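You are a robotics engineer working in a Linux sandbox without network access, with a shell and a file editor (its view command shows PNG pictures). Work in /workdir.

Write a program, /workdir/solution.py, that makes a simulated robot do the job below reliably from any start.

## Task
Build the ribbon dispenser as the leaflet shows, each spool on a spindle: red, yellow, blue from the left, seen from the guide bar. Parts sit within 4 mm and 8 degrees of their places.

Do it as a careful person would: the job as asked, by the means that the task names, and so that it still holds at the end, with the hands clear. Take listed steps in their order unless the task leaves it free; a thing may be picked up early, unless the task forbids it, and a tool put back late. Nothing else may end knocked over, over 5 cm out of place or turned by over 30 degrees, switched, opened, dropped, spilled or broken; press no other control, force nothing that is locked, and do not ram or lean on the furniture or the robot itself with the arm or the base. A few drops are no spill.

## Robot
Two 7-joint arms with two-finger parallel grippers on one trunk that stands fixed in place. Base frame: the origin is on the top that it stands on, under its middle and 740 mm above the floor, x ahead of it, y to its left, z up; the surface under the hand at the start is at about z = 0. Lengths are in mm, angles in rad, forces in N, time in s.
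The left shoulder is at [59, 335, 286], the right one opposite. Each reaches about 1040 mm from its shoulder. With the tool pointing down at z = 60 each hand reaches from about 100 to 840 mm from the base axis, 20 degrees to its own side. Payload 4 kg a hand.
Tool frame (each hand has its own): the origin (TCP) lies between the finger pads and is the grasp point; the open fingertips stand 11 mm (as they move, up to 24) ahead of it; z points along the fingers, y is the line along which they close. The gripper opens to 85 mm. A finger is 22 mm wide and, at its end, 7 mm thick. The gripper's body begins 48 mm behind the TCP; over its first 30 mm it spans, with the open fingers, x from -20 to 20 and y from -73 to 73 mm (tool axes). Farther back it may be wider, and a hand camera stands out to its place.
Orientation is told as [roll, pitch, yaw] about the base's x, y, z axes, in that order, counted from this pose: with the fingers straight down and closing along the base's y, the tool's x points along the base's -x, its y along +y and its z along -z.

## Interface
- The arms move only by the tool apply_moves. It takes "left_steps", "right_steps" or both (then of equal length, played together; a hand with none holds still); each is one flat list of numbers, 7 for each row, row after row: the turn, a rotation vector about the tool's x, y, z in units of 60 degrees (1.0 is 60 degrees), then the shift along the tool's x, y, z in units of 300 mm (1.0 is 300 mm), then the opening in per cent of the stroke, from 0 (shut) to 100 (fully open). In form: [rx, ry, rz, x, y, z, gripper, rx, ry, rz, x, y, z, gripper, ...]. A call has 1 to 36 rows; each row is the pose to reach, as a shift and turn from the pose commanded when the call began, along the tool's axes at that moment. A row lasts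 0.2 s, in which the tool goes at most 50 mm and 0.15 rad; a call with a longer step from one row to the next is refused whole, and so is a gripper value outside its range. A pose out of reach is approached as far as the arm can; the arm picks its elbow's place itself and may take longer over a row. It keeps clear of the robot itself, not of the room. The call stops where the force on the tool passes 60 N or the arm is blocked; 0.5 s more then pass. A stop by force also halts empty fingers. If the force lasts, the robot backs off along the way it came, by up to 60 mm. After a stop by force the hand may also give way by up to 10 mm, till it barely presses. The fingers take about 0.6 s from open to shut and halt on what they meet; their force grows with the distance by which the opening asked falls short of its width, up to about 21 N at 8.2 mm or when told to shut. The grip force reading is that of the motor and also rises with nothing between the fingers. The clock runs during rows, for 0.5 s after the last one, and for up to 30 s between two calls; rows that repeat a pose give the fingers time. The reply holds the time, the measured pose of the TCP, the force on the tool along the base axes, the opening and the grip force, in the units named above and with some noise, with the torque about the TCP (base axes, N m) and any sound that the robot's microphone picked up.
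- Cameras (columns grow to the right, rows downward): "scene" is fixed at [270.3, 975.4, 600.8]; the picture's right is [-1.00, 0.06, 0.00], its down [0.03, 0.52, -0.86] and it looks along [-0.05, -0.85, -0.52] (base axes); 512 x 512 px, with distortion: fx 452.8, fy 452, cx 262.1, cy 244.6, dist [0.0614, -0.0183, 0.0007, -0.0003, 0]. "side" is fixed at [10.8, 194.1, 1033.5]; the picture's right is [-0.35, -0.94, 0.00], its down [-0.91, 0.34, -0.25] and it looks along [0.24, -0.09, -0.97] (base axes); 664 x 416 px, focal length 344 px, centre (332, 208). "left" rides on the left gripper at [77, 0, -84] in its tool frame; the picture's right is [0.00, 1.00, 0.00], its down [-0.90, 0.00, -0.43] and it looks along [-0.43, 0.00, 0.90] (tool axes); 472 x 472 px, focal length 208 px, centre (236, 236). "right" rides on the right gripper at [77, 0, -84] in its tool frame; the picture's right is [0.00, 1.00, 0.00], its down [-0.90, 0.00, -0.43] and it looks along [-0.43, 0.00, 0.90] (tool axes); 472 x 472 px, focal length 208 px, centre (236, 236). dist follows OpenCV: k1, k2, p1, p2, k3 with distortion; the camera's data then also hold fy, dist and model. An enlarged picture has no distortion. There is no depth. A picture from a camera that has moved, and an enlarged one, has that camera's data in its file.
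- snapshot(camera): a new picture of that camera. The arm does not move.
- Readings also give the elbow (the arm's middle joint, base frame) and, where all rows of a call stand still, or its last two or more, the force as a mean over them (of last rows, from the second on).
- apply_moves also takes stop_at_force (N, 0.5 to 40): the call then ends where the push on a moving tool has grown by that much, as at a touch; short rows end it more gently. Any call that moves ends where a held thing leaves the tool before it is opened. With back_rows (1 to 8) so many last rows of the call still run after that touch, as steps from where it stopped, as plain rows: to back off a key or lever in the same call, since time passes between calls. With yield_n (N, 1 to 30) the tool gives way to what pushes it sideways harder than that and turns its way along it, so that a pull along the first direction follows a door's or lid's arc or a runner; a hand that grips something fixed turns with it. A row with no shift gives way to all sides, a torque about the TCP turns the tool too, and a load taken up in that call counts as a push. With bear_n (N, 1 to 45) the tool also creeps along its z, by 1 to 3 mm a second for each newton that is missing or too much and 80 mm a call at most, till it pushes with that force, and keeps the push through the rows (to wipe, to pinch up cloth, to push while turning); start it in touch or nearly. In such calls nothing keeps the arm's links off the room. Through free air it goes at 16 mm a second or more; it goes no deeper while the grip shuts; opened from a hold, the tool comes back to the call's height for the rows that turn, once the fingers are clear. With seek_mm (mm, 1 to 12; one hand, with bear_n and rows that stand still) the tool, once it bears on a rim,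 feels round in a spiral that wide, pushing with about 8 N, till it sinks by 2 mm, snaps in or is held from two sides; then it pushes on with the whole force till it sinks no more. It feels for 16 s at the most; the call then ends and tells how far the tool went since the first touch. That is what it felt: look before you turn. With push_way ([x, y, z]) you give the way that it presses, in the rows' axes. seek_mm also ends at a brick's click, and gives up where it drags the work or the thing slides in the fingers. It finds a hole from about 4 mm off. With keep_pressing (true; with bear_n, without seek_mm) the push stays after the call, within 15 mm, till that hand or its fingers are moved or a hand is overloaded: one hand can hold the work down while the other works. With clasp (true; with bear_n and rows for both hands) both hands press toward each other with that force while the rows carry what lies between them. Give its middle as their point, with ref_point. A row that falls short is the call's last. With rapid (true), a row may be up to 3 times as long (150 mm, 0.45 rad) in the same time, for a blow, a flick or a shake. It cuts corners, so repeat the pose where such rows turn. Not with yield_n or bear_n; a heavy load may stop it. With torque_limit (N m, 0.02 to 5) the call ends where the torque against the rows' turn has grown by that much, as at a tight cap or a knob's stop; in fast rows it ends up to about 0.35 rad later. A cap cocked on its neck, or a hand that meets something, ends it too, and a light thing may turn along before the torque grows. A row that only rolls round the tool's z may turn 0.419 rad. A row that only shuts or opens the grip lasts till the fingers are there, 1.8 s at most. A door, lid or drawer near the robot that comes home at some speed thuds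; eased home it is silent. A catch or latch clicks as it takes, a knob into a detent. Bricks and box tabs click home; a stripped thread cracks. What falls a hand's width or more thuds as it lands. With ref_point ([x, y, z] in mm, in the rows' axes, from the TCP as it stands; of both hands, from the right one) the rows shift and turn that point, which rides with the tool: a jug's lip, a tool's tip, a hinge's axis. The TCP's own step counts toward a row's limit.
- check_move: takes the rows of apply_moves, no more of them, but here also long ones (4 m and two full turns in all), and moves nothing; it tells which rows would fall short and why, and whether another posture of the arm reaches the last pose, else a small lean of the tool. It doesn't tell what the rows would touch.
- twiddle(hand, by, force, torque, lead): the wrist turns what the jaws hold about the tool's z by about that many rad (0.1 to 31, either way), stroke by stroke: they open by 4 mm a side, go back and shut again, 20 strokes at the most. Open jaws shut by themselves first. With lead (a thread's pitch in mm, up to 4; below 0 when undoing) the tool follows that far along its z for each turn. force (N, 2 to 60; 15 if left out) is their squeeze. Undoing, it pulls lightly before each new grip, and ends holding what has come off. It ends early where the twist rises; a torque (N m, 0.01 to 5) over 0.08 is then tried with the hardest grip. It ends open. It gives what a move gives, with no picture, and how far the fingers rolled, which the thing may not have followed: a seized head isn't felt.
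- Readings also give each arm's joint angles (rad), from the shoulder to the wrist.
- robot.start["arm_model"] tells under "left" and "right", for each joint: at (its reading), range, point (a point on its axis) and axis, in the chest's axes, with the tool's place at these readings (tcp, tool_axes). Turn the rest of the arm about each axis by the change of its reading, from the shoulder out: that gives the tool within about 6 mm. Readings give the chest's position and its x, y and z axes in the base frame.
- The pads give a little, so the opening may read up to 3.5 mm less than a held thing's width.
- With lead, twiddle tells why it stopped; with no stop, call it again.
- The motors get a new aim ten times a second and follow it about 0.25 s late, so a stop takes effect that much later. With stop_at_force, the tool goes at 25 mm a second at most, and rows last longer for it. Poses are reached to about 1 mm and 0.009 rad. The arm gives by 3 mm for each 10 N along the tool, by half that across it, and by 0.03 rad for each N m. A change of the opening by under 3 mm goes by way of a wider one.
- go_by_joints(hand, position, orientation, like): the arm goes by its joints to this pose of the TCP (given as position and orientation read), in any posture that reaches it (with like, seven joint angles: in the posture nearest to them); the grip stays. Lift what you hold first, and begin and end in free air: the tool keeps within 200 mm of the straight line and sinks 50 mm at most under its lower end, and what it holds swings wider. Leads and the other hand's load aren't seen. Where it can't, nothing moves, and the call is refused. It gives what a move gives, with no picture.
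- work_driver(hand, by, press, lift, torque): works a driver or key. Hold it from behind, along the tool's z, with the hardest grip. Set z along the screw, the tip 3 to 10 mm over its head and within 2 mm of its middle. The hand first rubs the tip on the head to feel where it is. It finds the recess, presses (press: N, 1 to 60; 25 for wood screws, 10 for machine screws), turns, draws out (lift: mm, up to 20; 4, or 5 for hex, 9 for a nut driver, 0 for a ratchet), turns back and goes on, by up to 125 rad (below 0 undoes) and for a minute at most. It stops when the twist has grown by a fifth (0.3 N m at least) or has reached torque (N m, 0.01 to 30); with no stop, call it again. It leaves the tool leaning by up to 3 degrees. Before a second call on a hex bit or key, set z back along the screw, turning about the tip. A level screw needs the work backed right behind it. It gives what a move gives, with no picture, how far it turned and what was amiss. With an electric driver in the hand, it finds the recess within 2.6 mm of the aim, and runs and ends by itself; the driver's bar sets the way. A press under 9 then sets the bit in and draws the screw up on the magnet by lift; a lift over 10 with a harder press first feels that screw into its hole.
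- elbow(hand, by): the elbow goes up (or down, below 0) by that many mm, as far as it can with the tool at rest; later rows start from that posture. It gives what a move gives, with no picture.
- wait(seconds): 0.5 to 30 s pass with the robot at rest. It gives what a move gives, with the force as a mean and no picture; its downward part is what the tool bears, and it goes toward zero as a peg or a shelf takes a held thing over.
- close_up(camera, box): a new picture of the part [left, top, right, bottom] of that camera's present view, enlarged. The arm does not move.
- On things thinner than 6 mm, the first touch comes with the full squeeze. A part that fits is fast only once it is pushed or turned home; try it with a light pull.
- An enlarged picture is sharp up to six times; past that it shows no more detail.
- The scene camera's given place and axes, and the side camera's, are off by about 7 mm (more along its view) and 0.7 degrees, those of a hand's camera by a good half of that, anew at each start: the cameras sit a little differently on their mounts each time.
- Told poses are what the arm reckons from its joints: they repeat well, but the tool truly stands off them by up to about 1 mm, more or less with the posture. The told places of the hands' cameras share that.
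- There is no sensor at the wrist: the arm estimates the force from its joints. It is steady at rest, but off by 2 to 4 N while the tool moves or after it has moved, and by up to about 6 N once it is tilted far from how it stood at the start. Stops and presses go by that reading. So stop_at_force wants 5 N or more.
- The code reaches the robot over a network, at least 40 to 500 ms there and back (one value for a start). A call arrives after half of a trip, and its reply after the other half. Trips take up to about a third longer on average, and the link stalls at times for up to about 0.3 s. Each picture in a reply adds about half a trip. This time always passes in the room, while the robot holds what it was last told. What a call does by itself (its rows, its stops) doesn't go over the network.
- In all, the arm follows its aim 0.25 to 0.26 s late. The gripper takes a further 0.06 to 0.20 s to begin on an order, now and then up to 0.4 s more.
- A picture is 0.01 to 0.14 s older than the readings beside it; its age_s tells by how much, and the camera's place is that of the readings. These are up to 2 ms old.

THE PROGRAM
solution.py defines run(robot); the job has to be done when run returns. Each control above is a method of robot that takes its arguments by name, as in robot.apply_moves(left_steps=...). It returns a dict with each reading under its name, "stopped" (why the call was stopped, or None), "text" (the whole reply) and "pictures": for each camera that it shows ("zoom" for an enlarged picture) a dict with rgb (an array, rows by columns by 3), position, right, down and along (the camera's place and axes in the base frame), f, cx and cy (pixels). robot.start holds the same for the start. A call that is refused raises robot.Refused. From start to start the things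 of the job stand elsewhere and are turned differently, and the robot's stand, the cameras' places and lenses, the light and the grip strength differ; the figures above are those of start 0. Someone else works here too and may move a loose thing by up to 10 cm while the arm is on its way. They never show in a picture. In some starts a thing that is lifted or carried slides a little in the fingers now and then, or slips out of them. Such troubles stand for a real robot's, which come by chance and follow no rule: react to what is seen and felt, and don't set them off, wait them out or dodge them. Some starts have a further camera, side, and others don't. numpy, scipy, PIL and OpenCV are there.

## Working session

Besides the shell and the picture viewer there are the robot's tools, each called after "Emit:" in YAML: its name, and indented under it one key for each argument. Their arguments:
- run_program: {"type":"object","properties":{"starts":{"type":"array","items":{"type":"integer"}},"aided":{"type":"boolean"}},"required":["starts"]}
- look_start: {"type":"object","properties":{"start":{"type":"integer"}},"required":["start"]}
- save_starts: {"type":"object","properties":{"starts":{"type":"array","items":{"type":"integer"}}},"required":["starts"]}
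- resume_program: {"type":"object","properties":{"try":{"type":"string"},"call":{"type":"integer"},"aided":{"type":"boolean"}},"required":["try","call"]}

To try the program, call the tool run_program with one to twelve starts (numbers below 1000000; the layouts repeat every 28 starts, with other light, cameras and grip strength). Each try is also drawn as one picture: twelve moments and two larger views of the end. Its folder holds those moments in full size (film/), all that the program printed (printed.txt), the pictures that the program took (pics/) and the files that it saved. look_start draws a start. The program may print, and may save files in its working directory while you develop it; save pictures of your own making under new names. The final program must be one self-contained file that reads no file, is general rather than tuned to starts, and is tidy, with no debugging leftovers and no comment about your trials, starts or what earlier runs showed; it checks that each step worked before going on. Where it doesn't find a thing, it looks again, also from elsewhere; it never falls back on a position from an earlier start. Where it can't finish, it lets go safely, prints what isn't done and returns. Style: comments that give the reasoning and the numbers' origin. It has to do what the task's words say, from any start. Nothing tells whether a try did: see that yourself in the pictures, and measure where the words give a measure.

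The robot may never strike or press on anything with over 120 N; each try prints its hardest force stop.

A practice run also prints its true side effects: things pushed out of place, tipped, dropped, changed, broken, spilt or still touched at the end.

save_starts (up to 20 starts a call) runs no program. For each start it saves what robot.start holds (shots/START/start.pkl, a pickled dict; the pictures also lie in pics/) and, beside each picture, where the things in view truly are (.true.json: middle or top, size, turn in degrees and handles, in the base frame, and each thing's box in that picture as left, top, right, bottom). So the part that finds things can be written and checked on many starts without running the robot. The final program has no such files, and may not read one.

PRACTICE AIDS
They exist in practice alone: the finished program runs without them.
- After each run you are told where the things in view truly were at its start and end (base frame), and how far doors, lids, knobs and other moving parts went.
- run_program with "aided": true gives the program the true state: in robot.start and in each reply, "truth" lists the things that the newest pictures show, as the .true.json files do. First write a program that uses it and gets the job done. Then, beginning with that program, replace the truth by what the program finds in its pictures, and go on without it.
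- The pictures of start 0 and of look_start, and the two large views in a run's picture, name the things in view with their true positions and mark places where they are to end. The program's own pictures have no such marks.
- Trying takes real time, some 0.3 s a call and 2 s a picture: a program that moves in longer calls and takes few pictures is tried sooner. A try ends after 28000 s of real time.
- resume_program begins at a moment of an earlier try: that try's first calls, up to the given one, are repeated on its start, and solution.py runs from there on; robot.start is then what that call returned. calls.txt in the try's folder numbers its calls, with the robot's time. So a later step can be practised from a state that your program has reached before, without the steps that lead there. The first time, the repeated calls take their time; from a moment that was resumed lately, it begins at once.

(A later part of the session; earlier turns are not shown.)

```bash
cd /workdir; cat src/60_work.py
```

```text
# ----------------------------------------------------------------------------------------------
# Getting about, and knowing where things are.
# ----------------------------------------------------------------------------------------------

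WRIST_TURNS = (-2.1, 0.0, 2.1)      # three views all round, clear of the last joint's ends
TABLE = ((-160.0, -760.0), (800.0, 760.0))      # as far as the hands reach
ROOM = ((-300.0, -1000.0), (1100.0, 1000.0))
MIDDLE = np.array([330.0, 0.0, 0.0])            # where both hands work well
LOOKOUTS = [np.array([x, y, 0.0]) for x in (150, 480) for y in (-480, -160, 160, 480)]
ON_TABLE = (4, 4, 0.3, 0.002, 0.002, 0.06)      # doubts about a thing that stands on the table
ANYHOW = (5, 5, 3, 0.1, 0.1, 0.15)
GOOD_SUPPORT = 0.65     # a right fit has 0.8 or more, a wrong one seldom over 0.55

# What is on the table at the start: name, shape, how many, and the height of its origin.
STOCK = [*((f"{colour} spool", shape, 1, SPOOL_SEAT_Z) for colour, shape in SPOOLS.items()),
         ("spool rest", SPOOL_REST, 1, 0), ("spindle rest", SPINDLE_REST, 1, 0),
         ("bar", BAR, 1, 10), ("cheek", CHEEK, 4, 0)]
REST_SEATS = {SPOOL_REST: [shift(0, y, SPOOL_SEAT_Z) for y in SPOOL_SEATS],
              SPINDLE_REST: [shift(0, y, SPINDLE_SEAT_Z) for y in SPINDLE_SEATS]}


def carries(carrier, part):
    """Whether the part is a spindle in this spool, or lies on this base or rest."""
    x, y, z = apply(inverse(carrier.pose), part.middle)
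    if carrier.shape in SPOOLS.values():
        return part.shape is SPINDLE and abs(x) < 25 and np.hypot(y, z) < 4
    half = carrier.shape.corners.max(0)
    return carrier.shape.core in CARRIERS and part.shape in STANCES and abs(x) < half[0] and abs(y) < half[1]


class Workplace:
    def __init__(self, robot):
        self.hands = left, right = Hand(robot, "left"), Hand(robot, "right")
        left.other, right.other = right, left
        self.scene, self.views, self.base = Scene(), [], None
        self.first_views = []       # from the survey: they tell where the table is bare
        self.missing = []           # things that have to be looked for, with their last poses
        _JOB[0] = self  #dev

    def named(self, name):
        return [thing for thing in self.scene.things if thing.name == name]

    def others(self, *things):
        return [other for other in self.scene.things if other not in things]

    def holder(self):
        return next((hand for hand in self.hands if hand.load is not None), None)

    def put_in(self, thing):
        self.scene.things += thing.family()

    def take_out(self, thing):
        self.scene.things = self.others(*thing.family())
        for other in self.scene.things + [hand.load for hand in self.hands if hand.load is not None]:
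            other.riders = [rider for rider in other.riders if rider is not thing]

    def sort_riders(self):
        """A spindle rides with its spool rather than with what the spool lies on."""
        free = list(self.scene.things)
        for carrier in sorted(self.scene.things, key=lambda thing: thing.shape.radius):
            carrier.riders = [part for part in free if carries(carrier, part)]
            free = [part for part in free if part not in carrier.riders]

    def lose(self, thing):
        """Strike the thing off the scene. Returns the Trouble to raise."""
        self.take_out(thing)
        self.missing.append(thing)
        return Trouble(f"the {thing.name} is not where it should be")

    # ---- moving ----

    def step(self, hand, goal, what, **options):
        if why := hand.move(goal, **options):
            raise Trouble(f"{what}: {why}")

    def swing(self, hand, posture):
        why = hand.swing(posture)
        note("leg", hand.side, posture, np.abs(hand.posture - posture).max(), why)
        if why:
            raise Trouble(f"the {hand.side} arm on its way: {why}")

    def withdraw(self, hand):
        while hand.way_out:
            self.step(hand, hand.way_out[-1], "drawing back", step=20)
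            hand.way_out.pop()

    def travel(self, hand, posture):
        for leg in self.scene.route(hand, posture):
            self.swing(hand, leg)

    def go(self, hand, posture):
        """Only one hand works at a time; the other waits high beside its column."""
        other = hand.other
        if not other.parked():
            self.travel(other, np.r_[other.park[:6], other.posture[6].clip(-2.1, 2.1)])
        self.travel(hand, posture)

    def choose_parks(self):
        """Each hand waits 650 mm up, over the other's wrist, and to its own side if no wall is there."""
        for hand in self.hands:
            outward = np.sign(hand.arm.shoulder[1]) * hand.arm.signs[0]
            for degrees in (45, 25, 0, 70, -20, -40):
                hand.park = np.array([outward * degrees * DEG, -0.1, 0, 0.82, 0, 1.95, 0])
                sweep = np.array([np.r_[hand.park[:6], wrist] for wrist in np.linspace(-2.1, 2.1, 7)])
                if self.scene.room(hand, sweep, outline(STROKE), 20, np.zeros(7)) > 0:
                    break
            note("park", hand.side, degrees)

    # ---- looking ----

    def look_round(self, hand, close=None):
        """Take whole views with the wrist turned all round. Returns enlarged ones of `close`."""
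        if hand.load is None and hand.opening < STROKE:
            hand.grip(STROKE)
        enlarged, posture = [], hand.posture
        for wrist in WRIST_TURNS[::-1 if posture[6] > 0 else 1]:
            if abs(wrist - hand.posture[6]) > 0.2:
                self.swing(hand, np.r_[posture[:6], wrist])
            self.views.append(hand.look())
            if close is not None:
                enlarged.append(hand.look(close.bounds(15)))
        return enlarged

    def viewpoint(self, hand, point, height):
        """The posture nearest over the point in which the hand can look round, or None."""
        offsets = np.mgrid[-400:401:40, -400:401:40].reshape(2, -1).T
        for offset in sorted(offsets, key=np.linalg.norm):
            away = point[:2] + offset - hand.arm.shoulder[:2]
            if NEAREST < np.linalg.norm(away) < FARTHEST:
                posture = hand.hanging_posture(np.linalg.norm(away), height, np.arctan2(away[1], away[0]))
                sweep = np.array([np.r_[posture[:6], wrist] for wrist in np.linspace(-2.1, 2.1, 9)])
                if hand.arm.within(posture) and self.scene.room(
                        hand, sweep, outline(STROKE, hand.load), 25, hand.other.park) > 10:
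                    return np.r_[posture[:6], np.copysign(2.1, hand.posture[6])]
        return None

    def look_down_on(self, point, height=260, close=None, hands=None):
        """Look round over the point with the hand that gets nearest; a load is never parked."""
        options = []
        for hand in hands or ([self.holder()] if self.holder() else self.hands):
            posture = self.viewpoint(hand, point, max(height, self.scene.clutter + 65))
            if posture is not None:
                miss = np.linalg.norm((hand.arm.tools(posture[None])[0, :3, 3] - point)[:2])
                options.append((miss + 40 * hand.parked(), hand, posture))
        for _, hand, posture in sorted(options, key=lambda option: option[0]):
            try:
                self.go(hand, posture)
                return self.look_round(hand, close)
            except Trouble:     # other places will do as well
                if hand.dropped():
                    raise
        return []

    def lookouts(self, near):
        """Yields at once, and then after each further look from a place ever farther from `near`."""
        yield
        for point in sorted(LOOKOUTS, key=lambda point: np.linalg.norm(point - near)):
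            self.look_down_on(point)
            yield

    def add(self, name, shape, height=0, least_support=0.72):
        """Find one more thing of this shape that stands as it does at the start."""
        for _ in self.lookouts(MIDDLE):
            area = ROOM if shape is LEAFLET else TABLE
            for fit in find(shape, [shift(z=height)], self.views, self.scene.things, area):
                if fit.support > least_support:
                    note("find", name, np.r_[fit.pose[:3, 3], heading(fit.pose) / DEG], sorted([f[:3] for f in FINDS], key=lambda f: -f[0] - f[1])[:3]); FINDS.clear()  #dev
                    self.scene.things.append(Thing(name, shape, fit.pose))
                    return self.scene.things[-1]
            note("nofind", name, sorted([f[:3] for f in FINDS], key=lambda f: -f[0] - f[1])[:3]); FINDS.clear()  #dev
        raise Hopeless(f"the {name} is nowhere to be seen")

    def survey(self):
        # Nothing is known yet, so the hands first only rise over the leaflet's height and turn.
        for hand in self.hands:
            self.step(hand, shift(z=max(0.0, 330 - hand.aim[2, 3])) @ hand.aim, "rising")
            self.look_round(hand)
        self.scene.fence_in(self.views, self.hands)
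        self.choose_parks()
        # Till the cameras are calibrated their pictures disagree by some mm, so less support will do.
        leaflet = self.add("leaflet", LEAFLET, 0, 0.45)
        self.scene.clutter = CLUTTER_HEIGHT
        self.scene.fence_in(self.views, self.hands)
        self.base = self.add("base", BASE, 0, 0.55)
        for hand in self.hands:
            enlarged = self.look_down_on(self.base.middle, 220, self.base, [hand])
            whole = [view for view in self.views if view.hand is hand]
            hand.calibrate(whole, self.base, 14)
            hand.calibrate(whole + enlarged, self.base, 2)      # these need a close first guess
        for view in self.views:
            view.camera = view.tool @ view.hand.mount
        self.take_out(leaflet)
        fits = find(LEAFLET, [np.eye(4)], self.views, self.scene.things, ROOM, [leaflet.pose])
        leaflet.pose = max(fits, key=lambda fit: fit.support).pose if fits else leaflet.pose
        note("leaflet", np.r_[leaflet.pose[:3, 3], heading(leaflet.pose) / DEG], sorted([f[:3] for f in FINDS], key=lambda f: -f[1])[:3]); FINDS.clear()  #dev
        self.put_in(leaflet)
        for name, shape, count, height in STOCK:
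            for _ in range(count):
                self.add(name, shape, height)
        # The spindles are too small to find from afar; each is seen from close before it is taken.
        for seat in REST_SEATS[SPINDLE_REST]:
            self.put_in(Thing("spindle", SPINDLE, self.named("spindle rest")[0].pose @ seat))
        self.scene.fence_in(self.views, self.hands)
        self.first_views = list(self.views)

    def bare(self, points):
        """Whether the survey saw the table at all these points: gift boxes stand about too."""
        seen = np.zeros(len(points), bool)
        for view in self.first_views:
            pixels, shown = view.open_at(points)
            columns, rows = pixels[shown].round().astype(int).T
            seen[shown] |= hue_names(view)[rows, columns] == "table"
        return seen.all()

    # ---- finding again what has fallen or was moved ----

    def rest_seats(self, thing):
        """The free seats on the rest that is made for this thing."""
        rest = SPINDLE_REST if thing.shape is SPINDLE else SPOOL_REST if thing.shape in ROUND else None
        return [other.pose @ seat for other in self.scene.things if other.shape is rest
                for seat in REST_SEATS[rest] if all(
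                    np.linalg.norm((other.pose @ seat)[:3, 3] - part.middle) > 20 for part in other.riders)]

    def hiding_places(self, thing):
        """Poses, off the bare table, in which the thing may well be found."""
        return self.rest_seats(thing) + [thing.pose]

    def fit_anyhow(self, shape, point, enlarged):
        """The best fit of a part that leans or lies on something near the point, in the last views."""
        whole, things = self.views[-len(WRIST_TURNS):], self.scene.things
        fits = [fit_edges(shape, pose, whole, ANYHOW, things) for pose in leaning_poses(shape, point, whole, things)]
        fits = [fit_edges(shape, fit.pose, enlarged, ANYHOW, things, np.diag([2, 2, 4, 0, 0, 0])[:3])
                for fit in sorted(fits, key=lambda fit: -fit.support)[:8]]
        note("anyhow", np.array([fit.support for fit in fits]), fits[0].count)
        return max(fits, key=lambda fit: fit.support if self.has_room(shape, fit.pose) else 0)

    def has_room(self, shape, pose):
        points = apply(pose, shape.sparse_filling)
        return points[:, 2].min() > -2 and all(thing.distance(points, 1).min() > -3 for thing in self.scene.things)

    def verify(self, thing, pose):
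        """Look at the pose from close, from three sides. If the thing is there, it is put there."""
        shape = thing.shape
        enlarged = self.look_down_on(apply(pose, shape.middle), 220, Thing(thing.name, shape, pose))
        fit = fit_edges(shape, pose, enlarged, ON_TABLE, self.scene.things,
                        slide_twists(6, min(0.2, 6 / shape.radius)))
        note("verify", thing.name, round(fit.support, 2), fit.count, fit.pose[:3, 3], twist_between(pose, fit.pose) * (1, 1, 1, 1e3, 1e3, 1e3))
        if shape in STANCES and enlarged and fit.support < 0.85:
            free = self.fit_anyhow(shape, apply(pose, shape.middle), enlarged)
            note("verify free", round(free.support, 2), free.count, free.pose[:3, 3], free.pose[2, :3])
            fit = free if free.support > fit.support + 0.04 else fit
        if fit.support < GOOD_SUPPORT or fit.count < 60 or (shape in STANCES and not self.has_room(shape, fit.pose)):
            return False
        if shape not in STANCES and fit.pose[:3, 0] @ thing.pose[:3, 0] < 0:
            return self.verify(thing, fit.pose @ turn(z=np.pi))     # the same, but for what it carries
        thing.move_to(fit.pose)
        return True

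    def locate(self, thing):
        """Look for the thing, first near its last place. Returns whether it was found."""
        tried, stances = [], STANCES.get(thing.shape, [np.eye(4)])
        for _ in self.lookouts(thing.middle):
            fits = find(thing.shape, stances, self.views, self.scene.things, TABLE, self.hiding_places(thing))
            note("locate", thing.name, [(f[:3], f[3][:3, 3].round().tolist()) for f in sorted(FINDS, key=lambda f: -f[0] - f[1])[:4]]); FINDS.clear()  #dev
            for pose in [fit.pose for fit in fits[:4]] + [thing.pose]:
                if not any(looks_alike(thing.shape, pose, before, 8) for before in tried):
                    tried.append(pose)
                    if self.verify(thing, pose):
                        return True
        return False

    def review(self, near):
        """What stood near this point and no longer shows there is missing too."""
        for thing in sorted(self.scene.things, key=lambda thing: -thing.shape.radius):
            if thing in self.scene.things and thing.shape not in (LEAFLET, SPINDLE) and (
                    np.linalg.norm((thing.middle - near)[:2]) < 250):
                fit = fit_edges(thing.shape, thing.pose, self.views, ON_TABLE, self.others(thing),
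                                slide_twists(3, 3 / thing.shape.radius))
                note("review", thing.name, round(fit.support, 2), fit.count)
                if fit.count > 50 and fit.support < 0.55:
                    self.lose(thing)

    def look_again(self):
        near = self.missing[0].middle
        self.views = []
        self.look_down_on(near)
        self.review(near)
        while self.missing:
            thing = max(self.missing, key=lambda thing: thing.shape.radius)
            if not self.locate(thing) and thing.shape not in REST_SEATS:
                raise Hopeless(f"the {thing.name} is nowhere to be seen")
            self.missing.remove(thing)
            self.put_in(thing)

    # ---- measuring from close ----

    def measure(self, hand, thing, doubt=ON_TABLE, reach=5.0, view=None):
        """Fit the thing to a close picture. Returns whether it is there."""
        view = view or hand.look(thing.bounds(reach))
        fit = fit_edges(thing.shape, thing.pose, [view], doubt, self.others(thing),
                        slide_twists(reach, min(0.15, reach / thing.shape.radius)))
        note("measure", thing.name, round(fit.support, 2), fit.count, twist_between(thing.pose, fit.pose) * (1, 1, 1, 1e3, 1e3, 1e3))
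        if fit.support < GOOD_SUPPORT or fit.count < 25:
            return False
        thing.move_to(fit.pose)
        return True

    def sight(self, hand, thing, doubt=ON_TABLE):
        """Measure the thing, which must be about where the plan took it to be."""
        before = thing.pose
        if not self.measure(hand, thing, doubt):
            raise self.lose(thing)
        if apart(before, thing.pose)[0] > 6:
            raise Trouble(f"the {thing.name} has moved")

    def measure_load(self, hand, known):
        """Fit the load to a picture. It may have slid or turned between the pads, but not across them.

        It counts as unmoved unless the picture speaks against that: a half hidden load would fit
        many poses. Returns whether it was recognised.
        """
        held = hand.held()[0]
        x, y, z = hand.pose[:3, :3].T
        lever = held.pose[:3, 3] - apply(hand.pose, (0, 0, tip_ahead(hand.width) - 10))
        along_x, along_y, along_z = (np.r_[axis, 0, 0, 0] for axis in (x, y, z))
        about_x, about_y, about_z = (np.r_[np.cross(axis, lever), axis] for axis in (x, y, z))
        doubt = np.array([3 * along_x, 0.7 * along_y, 3 * along_z, 0.01 * about_x, 0.08 * about_y, 0.01 * about_z])

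        def searched(pose):
            return fit_edges(held.shape, pose, [view], doubt, self.scene.things,
                             [5 * along_x, 5 * along_z, 0.14 * about_y, along_y])

        view = hand.look(held.bounds(5), at_load=True)
        unmoved = fit_edges(held.shape, held.pose, [view], doubt * (0.05 if known else 0.3), self.scene.things)
        fit = searched(held.pose)
        note("load free", held.name, round(unmoved.support, 2), round(fit.support, 2), fit.count, twist_between(hand.load.pose, inverse(hand.pose) @ fit.pose) * (1, 1, 1, 1e3, 1e3, 1e3))
        fit = unmoved if unmoved.support > fit.support - 0.08 else fit
        if fit.support < 0.78:      # it has slid far: downward, and swinging about the pads
            view = hand.look(held.bounds(25), at_load=True)
            swung = [shift(*pivot) @ turn(*angle * y) @ shift(*-pivot) @ held.pose
                     for pivot in [held.pose[:3, 3] - lever] for angle in (0, 0.25, -0.25, 0.5, -0.5)]
            fits = [searched(shift(z=-sunk) @ pose) for pose in swung for sunk in (0, 8, 16, 24)]
            fit = max(fits, key=lambda fit: fit.support * fit.count / (fit.count + 20))
        note("load", held.name, round(fit.support, 2), fit.count, twist_between(hand.load.pose, inverse(hand.pose) @ fit.pose) * (1, 1, 1, 1e3, 1e3, 1e3))
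        if fit.support < GOOD_SUPPORT or fit.count < 25:
            return False
        hand.load.move_to(inverse(hand.pose) @ fit.pose)
        return True

    def stick_out(self, hand, spool, reach):
        """How far along the spool's axis its spindle is off the middle, or None if none shows."""
        pose = shift(z=-BORE_PLAY) @ spool.pose
        x, y, z = pose[:3, :3].T
        doubt = np.array([np.r_[reach * x, 0, 0, 0], np.r_[0.3 * y, 0, 0, 0], np.r_[0.3 * z, 0, 0, 0],
                          *(np.r_[0, 0, 0, 0.005 * axis] for axis in (x, y, z))])
        view = hand.look(Thing("spindle", SPINDLE, pose).bounds(reach), at_load=True)
        others = [thing for thing in self.scene.things if thing.shape is not SPINDLE]
        fit = fit_edges(SPINDLE, pose, [view], doubt, others + [spool], doubt[:1])
        offset = (inverse(spool.pose) @ fit.pose)[0, 3]
        note("stick", round(fit.support, 2), fit.count, offset)
        return offset if fit.support > GOOD_SUPPORT and fit.count > 12 else None
```

```bash
cd /workdir; cat src/55_scene.py src/58_grasp.py
```

```text
# ----------------------------------------------------------------------------------------------
# What stands where, and ways for the arms between it. The robot keeps clear of itself but not
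# of the room, so every move is checked here first.
# ----------------------------------------------------------------------------------------------

ARM_MARGIN = 6.0        # on top of the balls, which are a little larger than the links
TRAVEL_MARGIN = 16.0    # round the fingers and their load, between the places of work
AMPLE = 20.0            # more room than this is no better
CLUTTER_HEIGHT = 110.0  # of the tallest loose things, the gift boxes; all travel goes over it
NEAREST, FARTHEST = 255.0, 690.0    # how far from its column a hand can hang straight down

Way = collections.namedtuple("Way", "cost at empty loaded empty_posture loaded_posture")


def ball_gaps(points, balls):
    return (cdist(points, balls[:, :3]) - balls[:, 3]).min(1, initial=np.inf)


def outline(width=STROKE / 2, load=None):
    """Sparse points on the fingers and on what they hold (a Thing in the tool frame)."""
    points = sparse_hand_points(round(width))
    return points if load is None else np.vstack([points, apply(load.pose, load.shape.sparse_filling)])


class Scene:
    def __init__(self):
        self.things = []
        self.clutter = LEAFLET.corners[:, 2].max()      # the height of what may stand about unseen
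        self.fence = np.array([[0.0, 0.0, -1e4]])      # lines (a, b, c); inside, a x + b y + c < 0

    def fence_in(self, views, hands):
        """Where the table shows no wall stands, so the arms stay within the outline of what showed."""
        points = [hand.arm.shoulder[:2] + (x, y) for hand in hands for x in (-130, 130) for y in (-100, 100)]
        points += [corner[:2] for thing in self.things for corner in thing.bounds()]
        for view in views:
            table = (hue_names(view) == "table") & ~view.blocked
            table &= view.rgb[..., 1] > 0.7 * np.median(view.rgb[..., 1][table])   # dark grey is bluish too
            rows, columns = np.nonzero(cv2.erode(table.astype(np.uint8), np.ones((7, 7), np.uint8))[::4, ::4])
            rays = np.c_[(4 * np.c_[columns, rows] - view.centre) / view.f, np.ones(len(rows))] @ view.camera[:3, :3].T
            rays = rays[rays[:, 2] < -0.3]
            points += list(view.eye[:2] - rays[:, :2] * view.eye[2] / rays[:, 2:])
        self.fence = ConvexHull(points).equations

    def gaps(self, centres, radii, fixed, spared, floor):
        """Room round each ball or point, up to AMPLE. `fixed` are the balls of the other arm."""
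        low, high = centres.min(0), centres.max(0)
        reach = radii.max() + AMPLE

        def near(middles, sizes):
            return np.linalg.norm(np.clip(middles, low, high) - middles, axis=-1) < sizes + reach

        gaps = np.minimum(centres[:, 2] - floor, reach)
        for a, b, c in self.fence[(box_corners(low, high)[:, :2] @ self.fence[:, :2].T + self.fence[:, 2]).max(0) > -reach]:
            gaps = np.minimum(gaps, -(a * centres[:, 0] + b * centres[:, 1] + c))
        # From the robot's own parts, the fingers too keep the arm's margin.
        extra = np.maximum(ARM_MARGIN - radii, 0)
        for thing in [MAST, *self.things]:
            if thing not in spared and near(thing.middle, thing.shape.radius):
                gaps = np.minimum(gaps, thing.distance(centres, reach) - extra * (thing is MAST))
        return np.minimum(gaps, ball_gaps(centres, fixed[near(fixed[:, :3], fixed[:, 3])]) - extra) - radii

    def arm_room(self, hand, postures, other=None, floor=0.0):
        """The least room in mm beyond the margin; other is the other arm's posture, if not its present one."""
        arm = hand.arm
        balls, radii, moving = arm.balls(postures), arm.radii + ARM_MARGIN, arm.link_of > 1
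        least = self.gaps(balls[:, moving].reshape(-1, 3), np.tile(radii[moving], len(postures)),
                          hand.other.balls(other), (), floor).min()
        far_end, near_end = arm.link_of > 5, arm.link_of < 4
        own = np.linalg.norm(balls[:, far_end, None] - balls[:, None, near_end], axis=3)
        return min(least, AMPLE, (own - radii[far_end, None] - arm.radii[near_end]).min())

    def hand_room(self, hand, tools, points, margin, spared=(), other=None, floor=0.0):
        """The same for points that ride with the tool; they also keep clear of the hand's own column."""
        centres = (points @ tools[:, :3, :3].transpose(0, 2, 1) + tools[:, None, :3, 3]).reshape(-1, 3)
        fixed = np.vstack([hand.other.balls(other), hand.arm.column])
        return self.gaps(centres, np.full(1, margin), fixed, spared, floor).min()

    def room(self, hand, postures, points, margin, other=None, floor=0.0):
        return min(self.arm_room(hand, postures, other, floor),
                   self.hand_room(hand, hand.arm.tools(postures), points, margin, (), other, floor))

    def way(self, hand, at, empty, loaded, width, held, load, part):
        """How the hand can come to the part at the pose `at` and leave it, or None.

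        empty and loaded are the corners of the two paths, as shifts from `at` out to free air;
        width and held are the fingers' openings on them. The cost grows as the room to obstacles and to the joints' ends gets scarce. The other
        arm is taken to be parked.
        """
        corners = np.array([*empty[::-1], np.zeros(3), *loaded])
        legs = [np.linspace(a, b, int(np.linalg.norm(b - a) / 15) + 2) for a, b in zip(corners, corners[1:])]
        poses = np.tile(at, (sum(map(len, legs)), 1, 1))
        poses[:, :3, 3] += np.vstack(legs)
        turning_point = sum(map(len, legs[:len(empty)]))
        parked = hand.other.park
        for swivel in SWIVELS:
            postures, spare = hand.arm.solve(poses, np.full(len(poses), swivel))
            if spare.min() < 0.04 or np.abs(np.diff(postures, axis=0)).max() > 0.4:
                WHY.append("ik")  #dev
                continue
            wide = self.arm_room(hand, postures, parked)
            if wide >= 0:
                break
            WHY.append("arm%.0f" % wide)  #dev
        else:
            return None
        room = functools.partial(self.hand_room, hand, other=parked)
        body = apply(load.pose, load.shape.sparse_filling)
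        seats = [thing for thing in self.things if thing.distance(apply(at, body), 4).min() < 4]
        if (room(poses[:1], outline(width), TRAVEL_MARGIN) < 0
                or room(poses[-1:], outline(load=load), TRAVEL_MARGIN, [part]) < 0
                or room(poses[turning_point + 1:], body, 3, seats + [part], floor=-3) < 0
                or room(poses[:turning_point + 2], hand_points(round(width)), 0.5, [part], floor=-1) < 0
                or room(poses[turning_point:], hand_points(round(held)), 0.5, [part], floor=-1) < 0):
            WHY.append("fingers %.1f %.1f %.1f %.1f %.1f" % (room(poses[:1], outline(width), TRAVEL_MARGIN), room(poses[-1:], outline(load=load), TRAVEL_MARGIN, [part]), room(poses[turning_point + 1:], body, 3, seats + [part]), room(poses[:turning_point + 2], hand_points(round(width)), 0.5, [part], floor=-1), room(poses[turning_point:], hand_points(round(held)), 0.5, [part], floor=-1)))  #dev
            return None
        cost = abs(swivel) + 1 - wide / AMPLE + max(0.0, 1 - spare.min() / 0.25)
        return Way(cost, at, empty, loaded, postures[0], postures[-1])

    def stepping_stones(self, hand, ends):
        """Postures to go by: the ends raised or drawn in and out, and rings round the column."""
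        arm, poses = hand.arm, []
        tools = arm.tools(ends)
        for tool in tools:
            outward = unit((tool[:3, 3] - arm.shoulder) * (1, 1, 0))
            poses += [shift(*(out * outward + up * UP)) @ tool
                      for out in (0, 70, -70) for up in (0, 70, 160) if out or up]
        stones, slack = arm.solve(np.array(poses), np.zeros(len(poses)))
        stones = list(stones[slack > 0])
        for radius, height in ((290, 260), (400, 260), (300, 420), (230, 520)):
            ring = hand.hanging_posture(radius, height)
            for azimuth, wrist in itertools.product(np.arange(-150, 151, 30) * DEG, ends[:, 6]):
                stones.append(np.r_[azimuth * arm.signs[0], ring[1:6], wrist])
        return stones

    def route(self, hand, goal):
        """Postures that lead to the goal, with a clear straight line in joint space between them."""
        points = outline(hand.width, hand.load)
        ends = np.array([hand.posture, goal])
        room = functools.partial(self.room, hand, points=points, margin=TRAVEL_MARGIN,
                                 floor=self.clutter + ARM_MARGIN - TRAVEL_MARGIN)
        # An end that is already closer than the margin may stay that close, but no closer.
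        least = min(0.0, room(ends) - 2)

        def clear(a, b):
            sweep = np.abs(b - a) @ (700, 700, 500, 600, 300, 330, 130)     # mm for each rad, at most
            postures = np.linspace(a, b, int(sweep / 30) + 3)
            tools = hand.arm.tools(postures)
            track = tools[:, :3, 3]
            # What go_by_joints accepts, with some room: 200 mm off the line, 50 mm under its end.
            if np.linalg.norm(track - np.linspace(track[0], track[-1], len(track)), axis=1).max() > 150:
                return False
            if track[:, 2].min() < min(track[0, 2], track[-1, 2]) - 35:
                return False
            if hand.load is not None and hand.load.shape in SPOOLS.values():    # its spindle is loose
                slope = np.abs((tools @ hand.load.pose)[:, 2, 0])
                if slope.max() > max(slope[0], slope[-1]) + 4 * DEG:
                    return False
            return room(postures) >= least

        if clear(*ends):
            return [goal]
        stones = self.stepping_stones(hand, ends)
        nodes = np.array([*ends, *(stone for stone in stones if room(stone[None]) > 0)])
        lengths, checked = cdist(nodes, nodes) + 0.5, set()
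        for _ in range(300):        # the shortest way, with its legs checked only when it uses them
            total, before = dijkstra(lengths, indices=1, return_predecessors=True)
            if np.isinf(total[0]):
                break
            path = [0]
            while path[-1] != 1:
                path.append(before[path[-1]])
            for a, b in zip(path, path[1:]):
                if (a, b) not in checked and not clear(nodes[a], nodes[b]):
                    lengths[a, b] = lengths[b, a] = 0       # no leg
                    break
                checked.add((a, b))
            else:
                return list(nodes[path[1:]])
        raise Trouble(f"no clear way for the {hand.side} hand")

# ----------------------------------------------------------------------------------------------
# Grasps, and choosing the hand and the grasp for a step.
# ----------------------------------------------------------------------------------------------

CARRY_HEIGHT = CLUTTER_HEIGHT + 15      # of a load's underside
LEANS = np.array([0, 6, -6, 12, -12, 20, -20, 28, -28, 36, -36, 45, -45, 54, -54]) * DEG
ROLLS = np.r_[LEANS, np.arange(75, 286, 30) * DEG]
RIGHTING_LEANS = np.array([45, -45, 36, -36, 54, -54, 0]) * DEG
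STEEPEST = 60 * DEG     # beyond this slant the wrist comes too near the table
FLIPS = (0.0, np.pi)
END_HOLD = 6.5          # how much of a spindle is between the pads
TAKE, PUT, THREAD = "take", "put", "thread"

Plan = collections.namedtuple("Plan", "cost hand part grasp pick")


def same_poses(shape, pose):
    """All poses in which the part looks as it does in this one."""
    if shape in ROUND:
        return [levelled(pose) @ turn(x=roll) @ turn(z=flip) for roll in ROLLS for flip in FLIPS]
    return [pose @ turn(x=roll) @ turn(z=flip) for roll in FLIPS for flip in FLIPS][:4 if shape is BAR else 1]


def slant_of(tool):
    return np.arccos(np.clip(-tool[2, 2], -1, 1))


class Grasp:
    """The tool's pose in the part's frame, the width held, the openings to come with and to let go."""

    def __init__(self, shape, cost, tool, width, opening, release, plain=True):
        self.shape, self.cost, self.tool = shape, cost, tool
        self.width, self.opening, self.release = width, opening, release
        self.plain = plain      # fit for building with; the others only fetch and right a fallen part

    def as_held(self, load):
        return Grasp(self.shape, 0.0, inverse(load.pose), self.width, self.opening, self.release, self.plain)

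    def level(self):
        """The first of the STANCES in which a part that is held so can be left; None if in none."""
        fingers = hand_shape(round(self.width)).corners
        for level, stance in enumerate(STANCES[self.shape]):
            for same in same_poses(self.shape, stance):
                tool = same @ self.tool
                if slant_of(tool) < STEEPEST and (self.plain or apply(tool, fingers)[:, 2].min() > -1):
                    return level
        return None


def pinch(point, behind_tips, width, yaw, lean=0.0):
    """The tool that closes to this width on a point, that far behind the fingertips.

    At yaw 0 it closes along y. It leans about its closing line.
    """
    return shift(*point) @ turn(z=yaw) @ TOOL_DOWN @ turn(y=lean) @ shift(z=behind_tips - tip_ahead(width))


def low_grasp(shape, level, cost, x, y, width, yaw, lean=0.0):
    """For a part in this stance: the pads' lowest corners close on (x, y), 1 mm over the table."""
    tool = pinch((x, y, 1), 0, width, yaw, lean) @ shift(PAD_HALF_WIDTH * np.sign(lean))
    return Grasp(shape, cost, inverse(STANCES[shape][level]) @ tool, width,
                 min(width + 12, STROKE), width + 8, plain=False)


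def cheek_grasps():
    # Across the thickness, 29 mm deep, so that the knuckles clear the next cheek. Best is over
    # the centre of mass; the back and the slope serve where something stands close.
    for cost, point in ((0.0, (0, 4, 58)), (0.8, (0, 29, 54)), (1.2, (0, -12, 48))):
        for lean, flip in itertools.product(LEANS, FLIPS):
            yield Grasp(CHEEK, cost, pinch(point, 13, 14, np.pi / 2 + flip, lean), 14, 28, 23)
    for lean, flip in itertools.product(np.array([90, -90, 135, -135]) * DEG, FLIPS):     # on an edge, or upside down
        yield Grasp(CHEEK, 1.0, pinch((0, 4, 33), -15, 14, np.pi / 2 + flip, lean), 14, 28, 23, plain=False)
    # Lying flat it is too wide (84) for the jaws, but not too high. The back and the slope make
    # a wedge, good only for lifting it out of a corner.
    for (level, top), flip in itertools.product(((3, -1), (4, 1)), FLIPS):
        for lean in RIGHTING_LEANS:
            yield low_grasp(CHEEK, level, 0.0, 0, 6, 74, np.pi / 2 + flip, lean)
        yield low_grasp(CHEEK, level, 2.0, 21 * top, 10.7, 62.5, flip)


def spindle_grasps():
    # By the last 6.5 mm of an end, which overhangs the rest by 8.5 mm. A deep hold survives a
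    # slide; on the bare table the fingertips can reach only 4.5 mm under the axis.
    point = (21.5 - END_HOLD + PAD_HALF_WIDTH, 0, 0)
    for (cost, depth), flip in itertools.product(((0.0, 16), (0.5, 10), (1.0, 4.5)), FLIPS):
        yield Grasp(SPINDLE, cost, pinch(point, depth, 12, flip), 12, 24, 19)
    for lean in RIGHTING_LEANS:
        yield low_grasp(SPINDLE, 0, 0.0, 8 * np.sign(lean), 0, 12, 0, lean)
    for y in (0, 7, -7):        # from end to end, where it has rolled against something
        yield low_grasp(SPINDLE, 0, abs(y) / 10, 0, y, 43, np.pi / 2)


def spool_grasps(shape):
    # Across the ribbon, from rim to rim. Where the hand has to come from far to the side, only
    # a shallow hold keeps the lower finger off the rails.
    for (cost, depth), lean in itertools.product(((0.0, 18), (0.6, 8)), LEANS[[0, 3, 4, 5, 6]]):
        yield Grasp(shape, cost + 5 * abs(lean), pinch((0, 0, 0), depth, 56, 0, lean), 56, 65, 62)
    for lean in RIGHTING_LEANS:
        yield low_grasp(shape, 1, 0.0, 0, 0, 56, 0, lean)
    # Across the flanges, over the spindle.
    yield Grasp(shape, 0.5, pinch((0, 0, 19), 10, 30, np.pi / 2), 30, 40, 37, plain=False)


def bar_grasps():
    # At its middle. Between bar and spool a finger fits only if it holds just the top 6 mm.
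    for (cost, height), lean in itertools.product(((0.0, -2.0), (0.5, 6.9)), LEANS[:7]):
        yield Grasp(BAR, cost + 4 * abs(lean), pinch((0, 0, height), 3, 7.6, 0, lean), 7.6, 24, 11)
    # No hold that a lying bar offers can roll it upright at the table, so it is stood on its end
    # in between. The hand leans toward the nearer end, which keeps its camera off the bar.
    for (level, width), lean in itertools.product(((0, 7.6), (2, 19.8)), RIGHTING_LEANS):
        for x in (0, 30, 55) if lean else (0, 30, -30, 55, -55):
            yield low_grasp(BAR, level, abs(x) / 40, x * (np.sign(lean) or 1), 0, width, 0, lean)


GRASPS = {CHEEK: list(cheek_grasps()), SPINDLE: list(spindle_grasps()), BAR: list(bar_grasps()),
          **{shape: list(spool_grasps(shape)) for shape in SPOOLS.values()}}


def way_to(scene, hand, part, pose, grasp, how):
    """The way to the part when it is at this pose: empty along the fingers, loaded straight up.

    A spindle goes into its spool lengthwise. Next to the mast the way up may slant away from it,
    or a part may first be drawn out from under its bracket.
    """
    at, shape = pose @ grasp.tool, part.shape
    width = grasp.opening if how == TAKE else grasp.release
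    lowest = min(apply(pose, shape.corners)[:, 2].min(), apply(at, hand_shape(width).corners)[:, 2].min())
    if lowest < -3:
        return None
    if how == THREAD:
        empty = loaded = [37 * np.sign(grasp.tool[0, 3]) * pose[:3, 0]]
    else:
        depth = tip_ahead(width) - apply(inverse(grasp.tool), shape.corners)[:, 2].min()
        empty = [-at[:3, 2] * min(depth + 10, 60)]
        loaded = [(50 if how == PUT and shape in SPOOLS.values() else 20) * UP]
    load = Thing(part.name, shape, inverse(grasp.tool))
    top, paths = (CARRY_HEIGHT - lowest) * UP, []
    if np.hypot(*pose[:2, 3]) < 170:
        away = unit(pose[:3, 3] * (1, 1, 0) + (40, 0, 0))
        paths += [(empty, loaded, top + 50 * away)]
        paths += [(empty, [30 * away + 3 * UP], top + 50 * away)] * (how == TAKE)
    for empty, loaded, top in [(empty, loaded, top), *paths]:
        way = scene.way(hand, at, *([*path, path[-1] * (1, 1, 0) + top] for path in (empty, loaded)),
                        width, grasp.width, load, part)
        if way is not None:
            return way
    return None


def best_way(scene, hand, part, pose, grasp, how):
    """The cheapest way over all poses that are the same to the part; upright tools are cheap."""
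    best = None
    for same in sorted(same_poses(part.shape, pose), key=lambda same: slant_of(same @ grasp.tool)):
        cost = 2 * slant_of(same @ grasp.tool)
        if cost > 2 * STEEPEST or (best is not None and cost >= best.cost):
            break
        if how == THREAD:       # the fingers end up behind the spindle, pushing
            same = same @ shift(END_HOLD * np.sign(grasp.tool[0, 3]))
        way = way_to(scene, hand, part, same, grasp, how)
        if way is not None and (best is None or cost + way.cost < best.cost):
            best = way._replace(cost=cost + way.cost)
    return best


def choices(hands, part, pose, plain=True):
    """(own cost, least cost of a way, hand, grasp) for the part at this pose, cheapest first."""
    found, alike = [], np.array(same_poses(part.shape, pose))
    for hand, grasp in itertools.product(hands, GRASPS[part.shape]):
        if grasp.plain or not plain:
            cost = grasp.cost + 0.3 * hand.parked() + hand.failures[grasp]
            cost += 0 if grasp.plain else 3 + 4 * grasp.level
            found.append((cost, 2 * min(map(slant_of, alike @ grasp.tool)), hand, grasp))
    return sorted(found, key=lambda choice: choice[0] + 2 * choice[1])


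def holds(scene, hands, part, pose, how):
    """Yield a Plan for each hand and grasp that serves for the part at this pose, the plain ones first."""
    for cost, _, hand, grasp in choices(hands, part, pose, how != TAKE):
        way = best_way(scene, hand, part, pose, grasp, how)
        if way is not None:
            yield Plan(cost + way.cost, hand, part, grasp, way)


def best_plans(scene, hands, part, targets, how):
    """For each target pose the cheapest way to take the part and bring it there, or None."""
    best = [None] * len(targets)
    for cost, least, hand, grasp in choices(hands, part, part.pose):
        hopeful = [k for k, plan in enumerate(best) if plan is None or plan.cost > cost + 2 * least]
        pick = best_way(scene, hand, part, part.pose, grasp, TAKE) if hopeful else None
        for k in hopeful if pick else []:
            place = best_way(scene, hand, part, targets[k], grasp, how)
            if place is not None and (best[k] is None or cost + pick.cost + place.cost < best[k].cost):
                best[k] = Plan(cost + pick.cost + place.cost, hand, part, grasp, pick)
    return best
```

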